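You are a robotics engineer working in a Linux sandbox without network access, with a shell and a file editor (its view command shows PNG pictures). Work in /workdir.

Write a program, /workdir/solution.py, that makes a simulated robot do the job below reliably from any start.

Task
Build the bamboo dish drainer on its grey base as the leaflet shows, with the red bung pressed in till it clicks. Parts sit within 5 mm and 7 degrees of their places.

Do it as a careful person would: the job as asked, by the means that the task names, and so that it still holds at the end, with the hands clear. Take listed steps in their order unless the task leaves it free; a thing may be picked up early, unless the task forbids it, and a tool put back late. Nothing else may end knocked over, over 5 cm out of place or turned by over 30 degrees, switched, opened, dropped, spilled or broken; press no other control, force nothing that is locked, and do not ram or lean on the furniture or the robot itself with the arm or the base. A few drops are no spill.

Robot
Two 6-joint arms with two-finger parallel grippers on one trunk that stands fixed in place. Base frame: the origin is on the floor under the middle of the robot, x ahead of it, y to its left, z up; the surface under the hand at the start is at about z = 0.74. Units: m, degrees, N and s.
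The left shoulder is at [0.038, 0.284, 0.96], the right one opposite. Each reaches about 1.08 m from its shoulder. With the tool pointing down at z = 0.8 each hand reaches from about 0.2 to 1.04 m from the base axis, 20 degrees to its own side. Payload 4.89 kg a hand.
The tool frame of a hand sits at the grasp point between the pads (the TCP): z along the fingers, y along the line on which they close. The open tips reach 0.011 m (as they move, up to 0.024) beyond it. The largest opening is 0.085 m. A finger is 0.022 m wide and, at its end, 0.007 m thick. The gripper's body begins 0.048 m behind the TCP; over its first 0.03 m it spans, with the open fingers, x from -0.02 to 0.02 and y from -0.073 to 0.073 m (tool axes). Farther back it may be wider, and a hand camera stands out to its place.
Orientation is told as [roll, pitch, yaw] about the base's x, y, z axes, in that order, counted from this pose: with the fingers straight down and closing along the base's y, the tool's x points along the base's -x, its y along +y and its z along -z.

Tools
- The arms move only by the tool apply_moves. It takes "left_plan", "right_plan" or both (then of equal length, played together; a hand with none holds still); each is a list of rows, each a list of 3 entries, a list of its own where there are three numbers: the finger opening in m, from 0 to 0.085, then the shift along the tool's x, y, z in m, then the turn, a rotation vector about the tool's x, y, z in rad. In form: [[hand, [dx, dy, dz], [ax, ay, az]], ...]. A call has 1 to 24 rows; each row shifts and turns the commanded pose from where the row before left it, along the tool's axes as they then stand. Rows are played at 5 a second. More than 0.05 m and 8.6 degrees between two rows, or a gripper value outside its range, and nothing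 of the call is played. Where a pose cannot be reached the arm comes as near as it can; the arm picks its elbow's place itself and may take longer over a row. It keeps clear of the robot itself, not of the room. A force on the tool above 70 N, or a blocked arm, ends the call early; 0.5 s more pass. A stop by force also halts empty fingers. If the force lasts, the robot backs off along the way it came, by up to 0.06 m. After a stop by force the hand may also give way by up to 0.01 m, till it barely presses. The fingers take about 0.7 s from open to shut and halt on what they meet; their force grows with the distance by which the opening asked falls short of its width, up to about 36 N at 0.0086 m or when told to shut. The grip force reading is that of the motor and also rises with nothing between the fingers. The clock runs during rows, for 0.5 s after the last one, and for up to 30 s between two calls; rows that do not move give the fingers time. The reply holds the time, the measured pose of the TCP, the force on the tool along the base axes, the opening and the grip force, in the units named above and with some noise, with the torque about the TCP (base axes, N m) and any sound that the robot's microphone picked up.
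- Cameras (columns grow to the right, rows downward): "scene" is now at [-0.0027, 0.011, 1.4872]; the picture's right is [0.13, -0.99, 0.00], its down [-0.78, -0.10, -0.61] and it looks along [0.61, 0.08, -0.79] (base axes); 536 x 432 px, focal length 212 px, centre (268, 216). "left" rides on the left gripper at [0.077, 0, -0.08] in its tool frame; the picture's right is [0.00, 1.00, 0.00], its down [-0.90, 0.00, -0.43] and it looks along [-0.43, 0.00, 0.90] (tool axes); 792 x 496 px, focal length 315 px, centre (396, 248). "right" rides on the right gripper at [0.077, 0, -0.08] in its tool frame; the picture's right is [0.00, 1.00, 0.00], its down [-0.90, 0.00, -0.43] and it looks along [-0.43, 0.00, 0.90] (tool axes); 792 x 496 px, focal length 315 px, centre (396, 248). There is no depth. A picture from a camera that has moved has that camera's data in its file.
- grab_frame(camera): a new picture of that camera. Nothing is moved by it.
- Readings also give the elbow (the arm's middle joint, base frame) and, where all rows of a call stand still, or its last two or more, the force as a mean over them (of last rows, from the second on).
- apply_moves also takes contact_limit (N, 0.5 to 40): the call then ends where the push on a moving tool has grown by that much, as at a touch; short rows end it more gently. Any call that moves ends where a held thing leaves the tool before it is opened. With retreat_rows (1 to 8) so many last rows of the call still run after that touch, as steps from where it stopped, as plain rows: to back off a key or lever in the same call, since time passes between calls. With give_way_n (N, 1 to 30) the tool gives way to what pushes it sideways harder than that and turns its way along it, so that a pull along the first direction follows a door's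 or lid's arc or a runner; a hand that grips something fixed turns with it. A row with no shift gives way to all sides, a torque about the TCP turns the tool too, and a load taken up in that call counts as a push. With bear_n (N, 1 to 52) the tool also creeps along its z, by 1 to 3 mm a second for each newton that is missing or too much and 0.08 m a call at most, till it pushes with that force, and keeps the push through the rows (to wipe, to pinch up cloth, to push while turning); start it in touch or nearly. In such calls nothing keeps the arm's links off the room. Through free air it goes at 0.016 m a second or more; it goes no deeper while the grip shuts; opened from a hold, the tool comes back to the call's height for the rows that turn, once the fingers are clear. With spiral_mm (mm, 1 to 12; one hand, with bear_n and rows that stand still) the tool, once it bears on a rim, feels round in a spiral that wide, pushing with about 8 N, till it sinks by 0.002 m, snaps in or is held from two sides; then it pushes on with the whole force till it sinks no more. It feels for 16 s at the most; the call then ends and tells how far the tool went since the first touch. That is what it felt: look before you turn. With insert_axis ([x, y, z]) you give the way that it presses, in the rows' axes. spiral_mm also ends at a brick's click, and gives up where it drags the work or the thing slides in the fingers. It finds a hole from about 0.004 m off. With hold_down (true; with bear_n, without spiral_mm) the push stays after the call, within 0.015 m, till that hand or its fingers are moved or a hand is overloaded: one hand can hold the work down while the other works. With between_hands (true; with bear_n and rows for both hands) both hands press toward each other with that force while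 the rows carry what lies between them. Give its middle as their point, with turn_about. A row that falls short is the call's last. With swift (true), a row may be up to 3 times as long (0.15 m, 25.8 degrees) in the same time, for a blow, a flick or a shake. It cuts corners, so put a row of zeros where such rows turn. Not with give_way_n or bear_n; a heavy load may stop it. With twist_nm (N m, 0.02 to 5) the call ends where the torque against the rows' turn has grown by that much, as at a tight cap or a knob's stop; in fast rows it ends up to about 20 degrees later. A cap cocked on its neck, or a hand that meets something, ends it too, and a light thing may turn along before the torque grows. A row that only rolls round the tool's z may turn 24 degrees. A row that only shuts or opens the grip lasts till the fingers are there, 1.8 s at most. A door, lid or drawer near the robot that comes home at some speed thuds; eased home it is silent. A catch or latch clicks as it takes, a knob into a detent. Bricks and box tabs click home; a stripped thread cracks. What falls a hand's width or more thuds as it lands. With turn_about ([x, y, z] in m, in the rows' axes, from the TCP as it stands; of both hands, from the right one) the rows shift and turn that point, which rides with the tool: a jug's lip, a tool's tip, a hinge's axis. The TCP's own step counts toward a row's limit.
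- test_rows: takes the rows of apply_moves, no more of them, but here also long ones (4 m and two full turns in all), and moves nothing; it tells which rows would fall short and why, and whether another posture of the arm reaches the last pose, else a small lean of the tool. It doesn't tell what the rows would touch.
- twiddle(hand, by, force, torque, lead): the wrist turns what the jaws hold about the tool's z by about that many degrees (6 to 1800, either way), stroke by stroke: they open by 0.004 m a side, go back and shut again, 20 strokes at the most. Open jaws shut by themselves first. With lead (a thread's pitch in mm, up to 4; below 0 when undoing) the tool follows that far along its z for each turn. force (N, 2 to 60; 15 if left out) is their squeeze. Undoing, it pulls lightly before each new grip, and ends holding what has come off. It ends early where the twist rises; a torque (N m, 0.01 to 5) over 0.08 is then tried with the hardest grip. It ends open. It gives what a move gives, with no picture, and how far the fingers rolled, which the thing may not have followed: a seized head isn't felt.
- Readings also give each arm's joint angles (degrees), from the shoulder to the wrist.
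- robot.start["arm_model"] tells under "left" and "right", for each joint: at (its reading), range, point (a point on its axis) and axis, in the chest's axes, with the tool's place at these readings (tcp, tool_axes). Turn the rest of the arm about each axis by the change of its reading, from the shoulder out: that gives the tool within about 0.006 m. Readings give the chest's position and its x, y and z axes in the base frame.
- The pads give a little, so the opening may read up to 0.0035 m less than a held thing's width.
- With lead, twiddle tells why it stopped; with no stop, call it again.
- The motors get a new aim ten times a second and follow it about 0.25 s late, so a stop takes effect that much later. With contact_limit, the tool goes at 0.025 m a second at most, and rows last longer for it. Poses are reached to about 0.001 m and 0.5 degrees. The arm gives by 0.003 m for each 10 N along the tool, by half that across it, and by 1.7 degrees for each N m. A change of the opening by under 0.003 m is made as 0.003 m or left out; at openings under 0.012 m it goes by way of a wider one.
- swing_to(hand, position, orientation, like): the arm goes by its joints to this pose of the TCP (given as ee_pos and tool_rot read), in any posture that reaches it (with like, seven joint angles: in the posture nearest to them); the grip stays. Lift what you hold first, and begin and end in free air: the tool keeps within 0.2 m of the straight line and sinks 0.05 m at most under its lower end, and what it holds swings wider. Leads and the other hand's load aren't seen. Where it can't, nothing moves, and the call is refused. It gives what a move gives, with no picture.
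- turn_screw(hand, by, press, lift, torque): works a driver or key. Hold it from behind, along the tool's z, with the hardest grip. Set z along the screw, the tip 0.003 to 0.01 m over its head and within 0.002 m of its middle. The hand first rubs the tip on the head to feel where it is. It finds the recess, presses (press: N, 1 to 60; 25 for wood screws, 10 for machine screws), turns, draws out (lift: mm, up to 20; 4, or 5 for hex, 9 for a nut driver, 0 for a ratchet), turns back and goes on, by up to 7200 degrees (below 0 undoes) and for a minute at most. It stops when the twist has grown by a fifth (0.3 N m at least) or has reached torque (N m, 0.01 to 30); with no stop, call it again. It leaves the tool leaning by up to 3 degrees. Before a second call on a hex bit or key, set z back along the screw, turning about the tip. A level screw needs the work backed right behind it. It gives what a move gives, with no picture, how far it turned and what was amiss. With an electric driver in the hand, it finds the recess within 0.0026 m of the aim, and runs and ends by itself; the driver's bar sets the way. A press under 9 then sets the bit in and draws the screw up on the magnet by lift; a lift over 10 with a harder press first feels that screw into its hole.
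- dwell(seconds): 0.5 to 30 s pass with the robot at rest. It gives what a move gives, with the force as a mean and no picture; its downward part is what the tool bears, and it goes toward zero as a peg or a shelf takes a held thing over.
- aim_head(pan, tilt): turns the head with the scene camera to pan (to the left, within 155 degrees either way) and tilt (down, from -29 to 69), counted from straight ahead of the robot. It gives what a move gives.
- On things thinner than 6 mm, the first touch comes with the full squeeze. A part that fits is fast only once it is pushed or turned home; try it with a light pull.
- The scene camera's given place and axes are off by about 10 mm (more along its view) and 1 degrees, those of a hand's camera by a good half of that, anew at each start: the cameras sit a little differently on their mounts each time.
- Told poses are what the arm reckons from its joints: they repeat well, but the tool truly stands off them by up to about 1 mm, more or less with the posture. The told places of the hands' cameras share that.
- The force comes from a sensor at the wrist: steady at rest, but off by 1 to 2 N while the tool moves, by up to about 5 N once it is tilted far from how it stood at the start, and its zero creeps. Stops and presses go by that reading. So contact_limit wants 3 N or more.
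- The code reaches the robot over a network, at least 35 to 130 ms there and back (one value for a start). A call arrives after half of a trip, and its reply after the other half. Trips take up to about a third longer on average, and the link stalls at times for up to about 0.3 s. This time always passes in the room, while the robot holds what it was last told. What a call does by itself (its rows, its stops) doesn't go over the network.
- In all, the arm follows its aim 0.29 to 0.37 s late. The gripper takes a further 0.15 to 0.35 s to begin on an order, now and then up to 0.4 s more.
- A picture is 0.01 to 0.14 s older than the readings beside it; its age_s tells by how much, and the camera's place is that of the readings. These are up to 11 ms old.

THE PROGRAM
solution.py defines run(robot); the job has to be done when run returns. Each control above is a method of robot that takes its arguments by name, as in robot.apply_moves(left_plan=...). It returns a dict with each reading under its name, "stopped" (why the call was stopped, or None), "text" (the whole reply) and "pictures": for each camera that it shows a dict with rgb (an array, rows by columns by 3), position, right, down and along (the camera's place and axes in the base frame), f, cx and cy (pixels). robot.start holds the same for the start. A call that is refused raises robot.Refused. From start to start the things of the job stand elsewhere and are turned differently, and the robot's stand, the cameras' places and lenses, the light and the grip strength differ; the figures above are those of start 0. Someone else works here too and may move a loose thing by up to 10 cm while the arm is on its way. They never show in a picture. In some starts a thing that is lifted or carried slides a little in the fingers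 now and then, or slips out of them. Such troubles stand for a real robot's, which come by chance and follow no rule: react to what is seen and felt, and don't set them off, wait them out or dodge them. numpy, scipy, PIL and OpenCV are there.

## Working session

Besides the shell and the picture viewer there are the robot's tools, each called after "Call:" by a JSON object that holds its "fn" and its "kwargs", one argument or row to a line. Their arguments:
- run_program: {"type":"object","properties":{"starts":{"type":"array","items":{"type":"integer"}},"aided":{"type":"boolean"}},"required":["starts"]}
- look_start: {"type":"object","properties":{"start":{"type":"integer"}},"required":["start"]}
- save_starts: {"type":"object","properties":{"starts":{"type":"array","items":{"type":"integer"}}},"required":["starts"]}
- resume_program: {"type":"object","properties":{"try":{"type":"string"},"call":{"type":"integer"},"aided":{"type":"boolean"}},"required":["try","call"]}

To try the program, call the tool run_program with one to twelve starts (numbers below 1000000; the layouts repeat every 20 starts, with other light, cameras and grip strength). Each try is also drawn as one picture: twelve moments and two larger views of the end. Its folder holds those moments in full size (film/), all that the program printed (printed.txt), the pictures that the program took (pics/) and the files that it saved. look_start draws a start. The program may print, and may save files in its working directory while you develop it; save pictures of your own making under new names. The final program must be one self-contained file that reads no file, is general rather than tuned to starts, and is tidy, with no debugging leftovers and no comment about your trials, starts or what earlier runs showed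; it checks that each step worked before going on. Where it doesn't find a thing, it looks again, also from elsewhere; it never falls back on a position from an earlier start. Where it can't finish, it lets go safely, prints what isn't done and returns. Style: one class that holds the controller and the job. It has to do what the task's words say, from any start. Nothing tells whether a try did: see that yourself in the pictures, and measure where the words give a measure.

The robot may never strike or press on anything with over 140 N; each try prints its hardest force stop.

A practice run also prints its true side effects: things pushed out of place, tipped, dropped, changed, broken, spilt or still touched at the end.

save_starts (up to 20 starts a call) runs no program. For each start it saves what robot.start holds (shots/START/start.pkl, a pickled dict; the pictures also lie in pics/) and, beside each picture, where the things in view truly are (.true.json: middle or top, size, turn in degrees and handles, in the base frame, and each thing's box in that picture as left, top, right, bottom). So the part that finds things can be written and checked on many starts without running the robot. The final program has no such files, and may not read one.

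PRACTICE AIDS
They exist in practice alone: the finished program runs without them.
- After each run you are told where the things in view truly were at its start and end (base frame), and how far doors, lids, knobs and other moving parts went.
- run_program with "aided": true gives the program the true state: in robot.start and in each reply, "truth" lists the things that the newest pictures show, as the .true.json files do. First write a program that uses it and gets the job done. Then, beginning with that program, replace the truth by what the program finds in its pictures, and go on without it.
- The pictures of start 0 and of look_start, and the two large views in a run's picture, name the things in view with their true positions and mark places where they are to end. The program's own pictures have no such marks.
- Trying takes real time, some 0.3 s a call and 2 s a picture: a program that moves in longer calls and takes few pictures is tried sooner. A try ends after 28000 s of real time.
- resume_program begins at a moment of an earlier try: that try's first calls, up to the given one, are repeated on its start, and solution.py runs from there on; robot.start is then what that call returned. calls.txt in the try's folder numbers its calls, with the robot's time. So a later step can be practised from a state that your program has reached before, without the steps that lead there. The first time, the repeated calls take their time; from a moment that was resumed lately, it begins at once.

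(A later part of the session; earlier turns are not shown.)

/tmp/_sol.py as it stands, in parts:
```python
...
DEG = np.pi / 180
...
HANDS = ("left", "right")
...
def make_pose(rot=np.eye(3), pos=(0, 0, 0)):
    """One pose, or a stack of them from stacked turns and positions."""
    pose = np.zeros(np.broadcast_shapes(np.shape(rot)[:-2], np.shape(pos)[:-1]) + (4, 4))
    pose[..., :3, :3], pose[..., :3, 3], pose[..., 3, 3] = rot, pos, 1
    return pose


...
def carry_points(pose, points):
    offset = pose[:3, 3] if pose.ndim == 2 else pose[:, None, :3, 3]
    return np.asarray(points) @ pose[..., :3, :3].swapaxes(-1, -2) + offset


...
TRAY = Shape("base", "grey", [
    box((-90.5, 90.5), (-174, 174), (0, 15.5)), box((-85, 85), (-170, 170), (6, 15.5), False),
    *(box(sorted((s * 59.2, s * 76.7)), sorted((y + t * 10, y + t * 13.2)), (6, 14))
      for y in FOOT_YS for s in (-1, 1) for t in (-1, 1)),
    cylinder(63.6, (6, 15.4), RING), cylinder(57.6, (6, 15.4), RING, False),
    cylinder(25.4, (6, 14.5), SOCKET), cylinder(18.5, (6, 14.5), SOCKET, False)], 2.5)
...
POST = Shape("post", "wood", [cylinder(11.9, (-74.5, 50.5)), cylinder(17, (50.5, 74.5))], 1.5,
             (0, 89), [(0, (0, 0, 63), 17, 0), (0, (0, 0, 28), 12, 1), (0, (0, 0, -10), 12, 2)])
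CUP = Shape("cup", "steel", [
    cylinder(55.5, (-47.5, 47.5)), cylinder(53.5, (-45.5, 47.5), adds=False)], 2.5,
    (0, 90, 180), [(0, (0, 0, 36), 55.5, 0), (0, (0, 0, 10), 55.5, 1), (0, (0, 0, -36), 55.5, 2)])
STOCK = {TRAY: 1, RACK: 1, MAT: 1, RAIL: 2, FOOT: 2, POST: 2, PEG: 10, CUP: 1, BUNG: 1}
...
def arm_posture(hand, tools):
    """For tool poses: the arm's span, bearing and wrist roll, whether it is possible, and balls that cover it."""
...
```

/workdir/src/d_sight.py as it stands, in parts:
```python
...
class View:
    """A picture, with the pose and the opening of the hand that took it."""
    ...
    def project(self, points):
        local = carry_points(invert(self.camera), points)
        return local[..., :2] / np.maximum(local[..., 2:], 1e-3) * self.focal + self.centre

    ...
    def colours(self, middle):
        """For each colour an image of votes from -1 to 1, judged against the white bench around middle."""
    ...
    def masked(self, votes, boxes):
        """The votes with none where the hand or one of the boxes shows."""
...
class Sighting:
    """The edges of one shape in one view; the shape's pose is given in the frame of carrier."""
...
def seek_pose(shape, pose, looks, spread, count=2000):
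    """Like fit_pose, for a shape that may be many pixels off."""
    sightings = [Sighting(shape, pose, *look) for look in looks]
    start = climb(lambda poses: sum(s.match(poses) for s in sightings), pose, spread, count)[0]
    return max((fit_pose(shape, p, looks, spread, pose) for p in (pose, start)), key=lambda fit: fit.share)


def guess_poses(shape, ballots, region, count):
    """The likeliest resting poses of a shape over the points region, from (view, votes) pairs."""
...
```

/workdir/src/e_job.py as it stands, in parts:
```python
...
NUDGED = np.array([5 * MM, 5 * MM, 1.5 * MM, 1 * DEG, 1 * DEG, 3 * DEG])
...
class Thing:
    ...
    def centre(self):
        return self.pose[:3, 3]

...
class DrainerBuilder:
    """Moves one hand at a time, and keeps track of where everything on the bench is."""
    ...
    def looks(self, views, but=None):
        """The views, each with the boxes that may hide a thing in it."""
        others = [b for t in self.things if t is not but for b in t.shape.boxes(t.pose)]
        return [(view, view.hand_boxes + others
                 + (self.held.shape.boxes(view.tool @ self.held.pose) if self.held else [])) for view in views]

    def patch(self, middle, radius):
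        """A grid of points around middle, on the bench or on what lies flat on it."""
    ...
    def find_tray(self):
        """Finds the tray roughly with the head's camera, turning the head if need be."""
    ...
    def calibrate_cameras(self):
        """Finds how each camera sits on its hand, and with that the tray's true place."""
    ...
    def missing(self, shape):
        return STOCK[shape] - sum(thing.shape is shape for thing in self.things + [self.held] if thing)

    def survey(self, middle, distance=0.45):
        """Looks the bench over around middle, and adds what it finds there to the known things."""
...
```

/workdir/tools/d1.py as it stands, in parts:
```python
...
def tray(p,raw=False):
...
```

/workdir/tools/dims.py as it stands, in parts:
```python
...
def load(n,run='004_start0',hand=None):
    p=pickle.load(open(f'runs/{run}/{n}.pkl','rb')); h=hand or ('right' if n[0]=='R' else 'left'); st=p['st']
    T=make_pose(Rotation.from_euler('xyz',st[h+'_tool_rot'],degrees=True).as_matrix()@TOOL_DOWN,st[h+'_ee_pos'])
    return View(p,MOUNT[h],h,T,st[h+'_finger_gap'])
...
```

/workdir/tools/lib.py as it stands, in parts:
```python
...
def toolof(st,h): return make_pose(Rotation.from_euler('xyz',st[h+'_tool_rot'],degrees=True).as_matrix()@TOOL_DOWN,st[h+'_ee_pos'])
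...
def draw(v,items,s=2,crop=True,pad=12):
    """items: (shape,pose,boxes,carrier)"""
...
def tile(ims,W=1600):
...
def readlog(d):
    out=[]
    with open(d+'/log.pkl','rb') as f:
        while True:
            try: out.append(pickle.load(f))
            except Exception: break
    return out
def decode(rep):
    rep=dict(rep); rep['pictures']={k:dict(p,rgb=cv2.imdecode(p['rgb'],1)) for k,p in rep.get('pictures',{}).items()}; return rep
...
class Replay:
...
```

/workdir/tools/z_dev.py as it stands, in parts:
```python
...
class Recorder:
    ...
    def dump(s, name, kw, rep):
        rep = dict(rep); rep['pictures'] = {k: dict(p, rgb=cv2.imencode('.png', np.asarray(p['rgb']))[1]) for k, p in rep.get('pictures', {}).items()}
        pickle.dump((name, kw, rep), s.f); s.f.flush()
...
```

View /workdir/runs/008_start1/film.png

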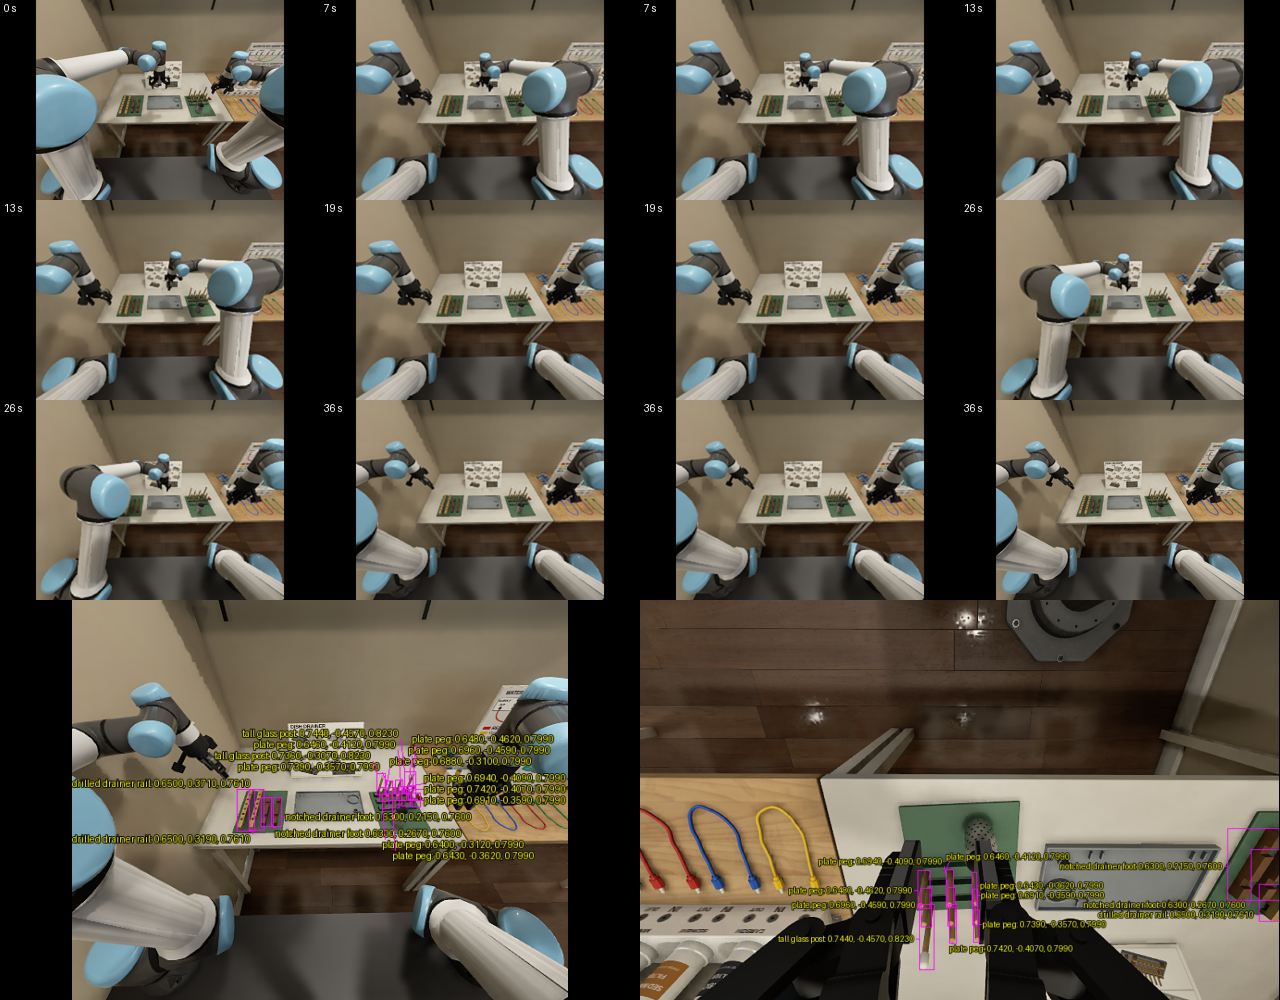

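```bash
cd /workdir && cat > /tmp/t.py <<'EOF'
exec(open('tools/lib.py').read())
np.set_printoptions(precision=3)
for d in ('runs/008_start1','runs/008_start18','runs/008_start4','runs/008_start7','runs/007_start0'):
    L=readlog(d)
    r=L[15][2]
    print(d, r['left_ee_pos'], r['left_tool_rot'], r['left_elbow'], r['left_joint angles'] if 'left_joint angles' in r else [k for k in r], r['left_force'])
    p=arm_posture('left',toolof(r,'left')); print(p.balls, p.span, p.bearing/DEG, p.roll/DEG)
print(L[0][2]['arm_model']['left'])
print(readlog('runs/008_start1')[15][2]['text'])
EOF
python3 /tmp/t.py
```

```text
runs/008_start1 [0.5689, 0.3738, 1.0557] [-2.1, -13.4, -37.6] [0.0359, 0.4062, 1.3842] [-16.1, -3.7, 0.0, 109.1, 111.7, 77.9, -53.2] [1.3, -0.6, -0.1]
[[0.53  0.415 1.291]
 [0.434 0.388 1.28 ]
 [0.399 0.51  1.28 ]
 [0.325 0.489 1.301]
 [0.251 0.469 1.323]] 0.47509468417154144 15.965945929296621 -53.14474493540417
runs/008_start18 [0.628, 0.3695, 1.0536] [-2.2, -12.9, -37.1] [0.097, 0.4219, 1.3831] [-13.6, 4.9, 0.0, 100.7, 112.2, 78.6, -50.2] [-0.4, 0.4, 0.4]
[[0.591 0.41  1.29 ]
 [0.494 0.386 1.278]
 [0.464 0.51  1.278]
 [0.389 0.492 1.3  ]
 [0.314 0.475 1.321]] 0.5221968938449544 13.49459799772875 -50.19128870016277
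runs/008_start4 [0.493, 0.4457, 1.089] [-0.2, -5.0, -57.5] [-0.0159, 0.3779, 1.3761] [-24.3, -11.7, 0.0, 108.6, 97.4, 85.0, -81.8] [0.0, 0.0, 0.4]
[[0.482 0.464 1.33 ]
 [0.391 0.423 1.329]
 [0.339 0.538 1.329]
 [0.266 0.506 1.339]
 [0.194 0.474 1.348]] 0.4777828252076475 24.335701196853954 -81.82212987021123
runs/008_start7 [0.5061, 0.4522, 1.0799] [-0.1, -5.1, -57.4] [-0.002, 0.3841, 1.379] [-24.4, -9.6, 0.0, 108.3, 99.3, 85.0, -81.8] [0.2, -1.0, 0.8]
[[0.495 0.471 1.321]
 [0.404 0.429 1.32 ]
 [0.351 0.545 1.32 ]
 [0.279 0.513 1.332]
 [0.207 0.48  1.344]] 0.47961945222852836 24.456144763745012 -81.83296912726996
runs/007_start0 [0.5415, 0.5389, 1.1001] [0.4, -5.0, -48.1] [0.0439, 0.4019, 1.3838] [-32.0, -3.1, 0.0, 99.7, 97.9, 85.1, -80.1] [0.3, -0.2, 0.2]
[[0.526 0.553 1.341]
 [0.441 0.5   1.339]
 [0.374 0.608 1.339]
 [0.306 0.567 1.348]
 [0.239 0.525 1.358]] 0.5270657702167509 32.022175842837164 -80.0514741534152
{'at': [9.23, 14.38, 0.0, 91.86, 106.18, 89.92, 9.22], 'range': [[-170.0, 170.0], [-95.0, 112.0], [0.0, 0.0], [2.0, 164.0], [-66.0, 273.0], [-170.0, 170.0], [-175.0, 175.0]], 'point': [[0.06, 0.42, 0.0], [0.0379, 0.2838, 0.0], [0.0379, 0.2838, 0.0], [0.1631, 0.3962, 0.4117], [0.5346, 0.3358, 0.3021], [0.5142, 0.2104, 0.3021], [0.6128, 0.1943, 0.202]], 'axis': [[0.0, 0.0, -1.0], [0.1604, 0.9871, 0.0], [0.0, 0.0, 0.0], [0.1604, 0.9871, 0.0], [-0.1604, -0.9871, 0.0], [0.9871, -0.1604, -0.001], [0.0012, 0.0011, 1.0]], 'slides': [False, False, False, False, False, False, False], 'tcp': [0.6126, 0.1941, 0.0599], 'tool_axes': [[-1.0, 0.0002, 0.0012], [0.0002, 1.0, -0.0011], [-0.0012, -0.0011, -1.0]]}
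time_s: 36.0
left_ee_pos: [0.5689, 0.3738, 1.0557]
left_tool_rot: [-2.1, -13.4, -37.6]
left_force: [1.3, -0.6, -0.1]
left_wrist_torque: [0.06, 0.19, -0.02]
left_finger_gap: 0.0853
left_grip_force: 0.1
left_joint angles: [-16.1, -3.7, 0.0, 109.1, 111.7, 77.9, -53.2]
left_elbow: [0.0359, 0.4062, 1.3842]
right_ee_pos: [0.3598, -0.3994, 1.0995]
right_tool_rot: [0.0, -0.1, -0.1]
right_force: [0.2, -0.6, -0.3]
right_wrist_torque: [0.09, 0.03, 0.0]
right_finger_gap: 0.0251
right_grip_force: 0.1
right_joint angles: [-22.5, -31.7, 0.0, 118.7, 87.2, 90.0, -22.3]
right_elbow: [-0.1428, -0.328, 1.322]
left joints allow a turn about the tool's z of: [120.0, -220.0]
the left forearm leant on something, up to 45 N
chest position: [0.0002, -0.0006, 0.9601]
chest axes: [[1.0, 0.0001, -0.0002], [-0.0001, 1.0, 0.0006], [0.0002, -0.0006, 1.0]]
head pan, tilt: [-1.6, 46.5]
stops so far: 1
stopped in row 15 (left hand): the arm was blocked (forearm on something outside); the commanded pose is now the measured one
```

```bash
cd /workdir && cat > tools/rv.py <<'EOF'
exec(open('/workdir/tools/lib.py').read())
def load_views(d):
    """views in order from a log, with calibrated mounts cached"""
    L=readlog(d); c=d+'/cal.pkl'
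    r=Replay(d); job=DrainerBuilder(r)
    last=L[0][2]; views=[]
    for n,kw,rep in L[1:]:
        if n=='grab_frame':
            h=kw['camera']
            if h!='scene': views.append(View(decode(rep)['pictures'][h],job.mounts[h],h,toolof(last,h),last[h+'_finger_gap']))
        else: last=rep
    job.find_tray()
    if os.path.exists(c): tp,m=pickle.load(open(c,'rb'))
    else:
        it=iter([views[:3],views[3:6]])
        job.use=lambda h:setattr(job,'hand',h); job.look_around=lambda *a:next(it)
        job.calibrate_cameras(); tp,m=job.tray.pose,job.mounts; pickle.dump((tp,m),open(c,'wb'))
    job.tray.pose=tp
    if hasattr(job,'bench'): job.bench=tp.copy()
    for h in HANDS: job.mounts[h][:]=m[h]
    return job,views
def do_survey(job,views,y):
    job.use=lambda h:setattr(job,'hand',h); job.look_around=lambda *a:views
    job.survey(carry_points(job.tray.pose,(-.04,y,0)))
RUNS=sorted(glob.glob('/workdir/runs/00[78]_start*'),key=lambda d:int(d.split('start')[1]))
EOF
cat > /tmp/t.py <<'EOF'
exec(open('tools/rv.py').read())
for d in RUNS:
    job,views=load_views(d)
    if len(views)<12: continue
    t=time.time(); do_survey(job,views[6:9],.38); do_survey(job,views[9:12],-.37)
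    print(d,time.time()-t,{s.name: job.missing(s) for s in STOCK if job.missing(s)})
    pickle.dump([(t.shape.name,t.pose) for t in job.things],open(d+'/things.pkl','wb'))
    ims=[]
    for v in views[6:12]:
        near=[t for t in job.things if t.shape is not TRAY and (t.centre[1]>job.tray.centre[1])==(v.hand=='left')]
        ims.append(draw(v,[(t.shape,t.pose,job.looks([v],t)[0][1],np.eye(4)) for t in near],2))
    cv2.imwrite('v/sv%s.png'%d.split('start')[1],tile(ims,1900))
EOF
time python3 /tmp/t.py
```

```text
/workdir/runs/007_start0 30.403564929962158 {'post': 1, 'cup': 1}
/workdir/runs/008_start2 27.960129499435425 {}
/workdir/runs/007_start3 32.57065725326538 {'post': 1}
/workdir/runs/008_start4 31.524456024169922 {}
/workdir/runs/008_start7 28.757141590118408 {}
/workdir/runs/008_start12 27.767647743225098 {'post': 1}
/workdir/runs/008_start15 26.167353868484497 {'cup': 1}
/workdir/runs/008_start16 29.222741842269897 {'cup': 1}
/workdir/runs/008_start17 28.788413286209106 {}
/workdir/runs/008_start19 32.98640537261963 {'mat': 1}
real	5m53.689s
user	5m49.970s
sys	0m7.587s
```

View /workdir/v/sv0.png

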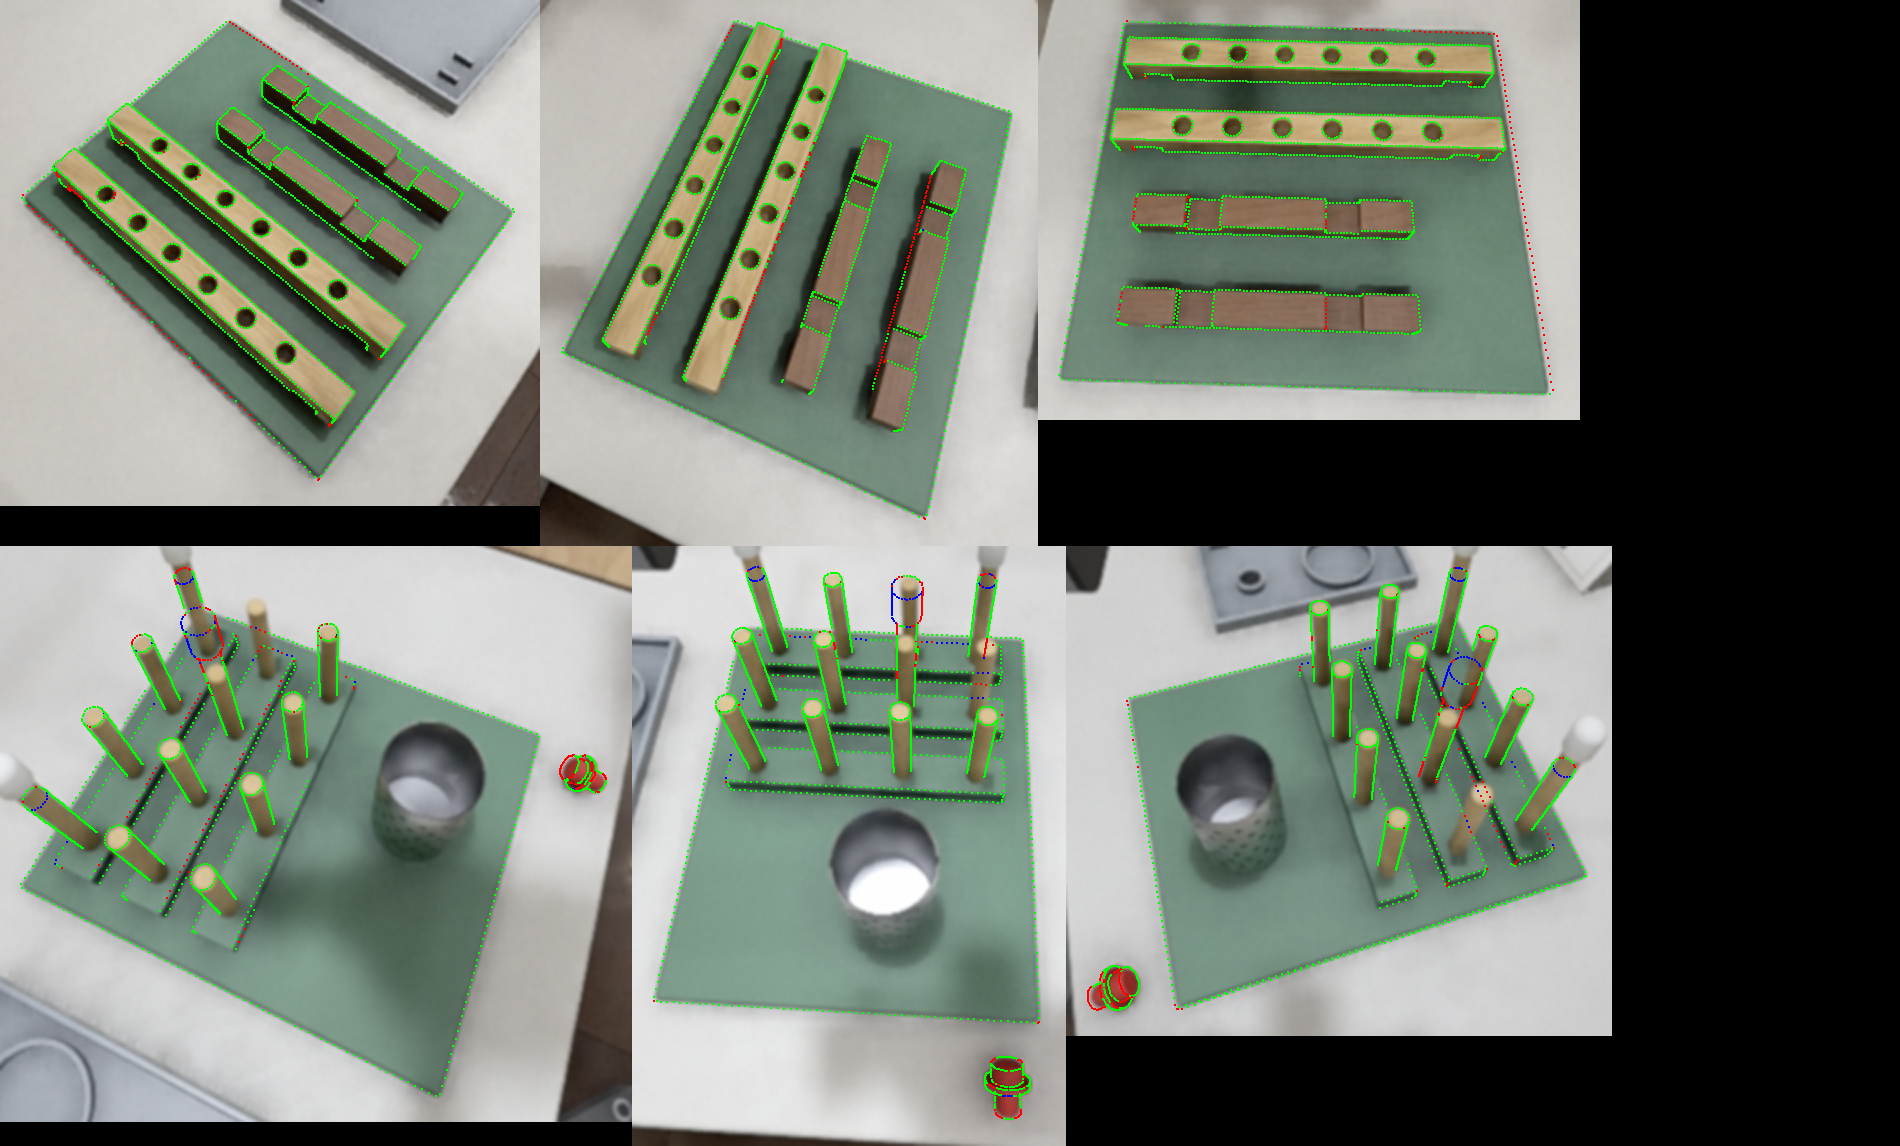

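```bash
cd /workdir && cat > /tmp/t.py <<'EOF'
exec(open('tools/rv.py').read())
ims=[]
for d,P in (('runs/007_start0',[(0.705,-0.152),(0.705,-0.302)]),('runs/008_start2',[(0.637,-0.157),(0.635,-0.307)])):
    job,views=load_views(d)
    for p in P:
        pose=make_pose(pos=(*p,.823))
        for v in views[9:12]:
            uv=v.project(carry_points(pose,[(0,0,.06)]))[0].astype(int)
            im=cv2.resize(v.rgb[uv[1]-25:uv[1]+25,uv[0]-25:uv[0]+25,::-1].astype('u1'),None,fx=6,fy=6,interpolation=cv2.INTER_CUBIC)
            g=Sighting(POST,pose,v)
            for q in v.project(carry_points(pose,g.points)):
                x,y=((q-uv+25+.5)*6-.5).round().astype(int)
                if 0<=x<298 and 0<=y<298: im[y:y+2,x:x+2]=(0,0,255)
            ims.append(im[::-1,::-1])
    middle=carry_points(job.tray.pose,(-.04,-.37,0))
    V=views[9:12]
    col=[v.colours(middle) for v in V]
    ballots=[(v,v.masked(c['steel'],[])) for v,c in zip(V,col)]
    G=guess_poses(CUP,ballots,job.patch(middle,.29),3)
    for pose,s in G[:5]:
        f=seek_pose(CUP,pose,job.looks(V),NUDGED*(1,1,1,4,4,1),1000); print(pose[:3,3]*1000,pose[:3,2],round(s,2),f.pose[:3,3]*1000,f.pose[:3,2],f.share,f.count)
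    f=max((seek_pose(CUP,p,job.looks(V),NUDGED,1000) for p,s in G[:5]),key=lambda f:f.share)
    for v,(_,b) in zip(V,ballots):
        ims.append(draw(v,[(CUP,f.pose,[],np.eye(4))],4)); 
        ims.append(cv2.cvtColor(cv2.resize(((b+1)*127).astype('u1'),None,fx=.4,fy=.4)[::-1,::-1],cv2.COLOR_GRAY2BGR))
cv2.imwrite('v/a.png',tile(ims,1900))
EOF
time python3 /tmp/t.py
```

```text
[ 371.   -327.97  790.42] [ 0.01 -0.02 -1.  ] 0.8 [ 376.29 -320.67  788.23] [-0.07  0.16 -0.98] 0.3458558947046719 469
[ 384.53 -323.28  785.5 ] [-0.01 -0.01  1.  ] 0.73 [ 375.95 -320.08  783.42] [ 0.09 -0.18  0.98] 0.3200073909974097 537
[ 376.71 -309.06  789.31] [-0.01  0.    1.  ] 0.7 [ 381.49 -304.51  790.09] [ 0.14 -0.05  0.99] 0.2668785434618023 538
[ 370.21 -320.96  770.1 ] [0.96 0.29 0.01] 0.62 [ 364.43 -310.61  770.01] [ 0.94  0.27 -0.19] 0.23623890993577815 495
[ 386.17 -234.7   787.05] [-0.02  0.01 -1.  ] 0.59 [ 375.89 -255.05  786.92] [-0.08 -0.1  -0.99] 0.3010775478430623 467
[ 776.69 -106.84  784.47] [ 0.01 -0.   -1.  ] 0.91 [ 777.8  -106.09  785.01] [-0.01 -0.01 -1.  ] 0.44390704493402283 502
[779.28 -84.9  770.43] [ 0.03 -1.    0.  ] 0.86 [792.28 -78.49 771.26] [-0. -1.  0.] 0.7079921390680675 479
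[ 454.96 -144.11  793.91] [-0.01  0.02  1.  ] 0.81 [ 455.03 -156.02  795.49] [0. 0. 1.] 0.9373613613118352 653
[ 777.09 -105.98  790.3 ] [0. 0. 1.] 0.8 [ 778.48 -106.06  788.94] [-0.01  0.    1.  ] 0.4758044417794977 575
[ 772.46 -105.83  772.69] [0.98 0.19 0.02] 0.78 [ 788.52 -104.37  773.44] [0.98 0.17 0.04] 0.41066414564895154 494
real	0m4.064s
user	0m3.974s
sys	0m0.320s
```

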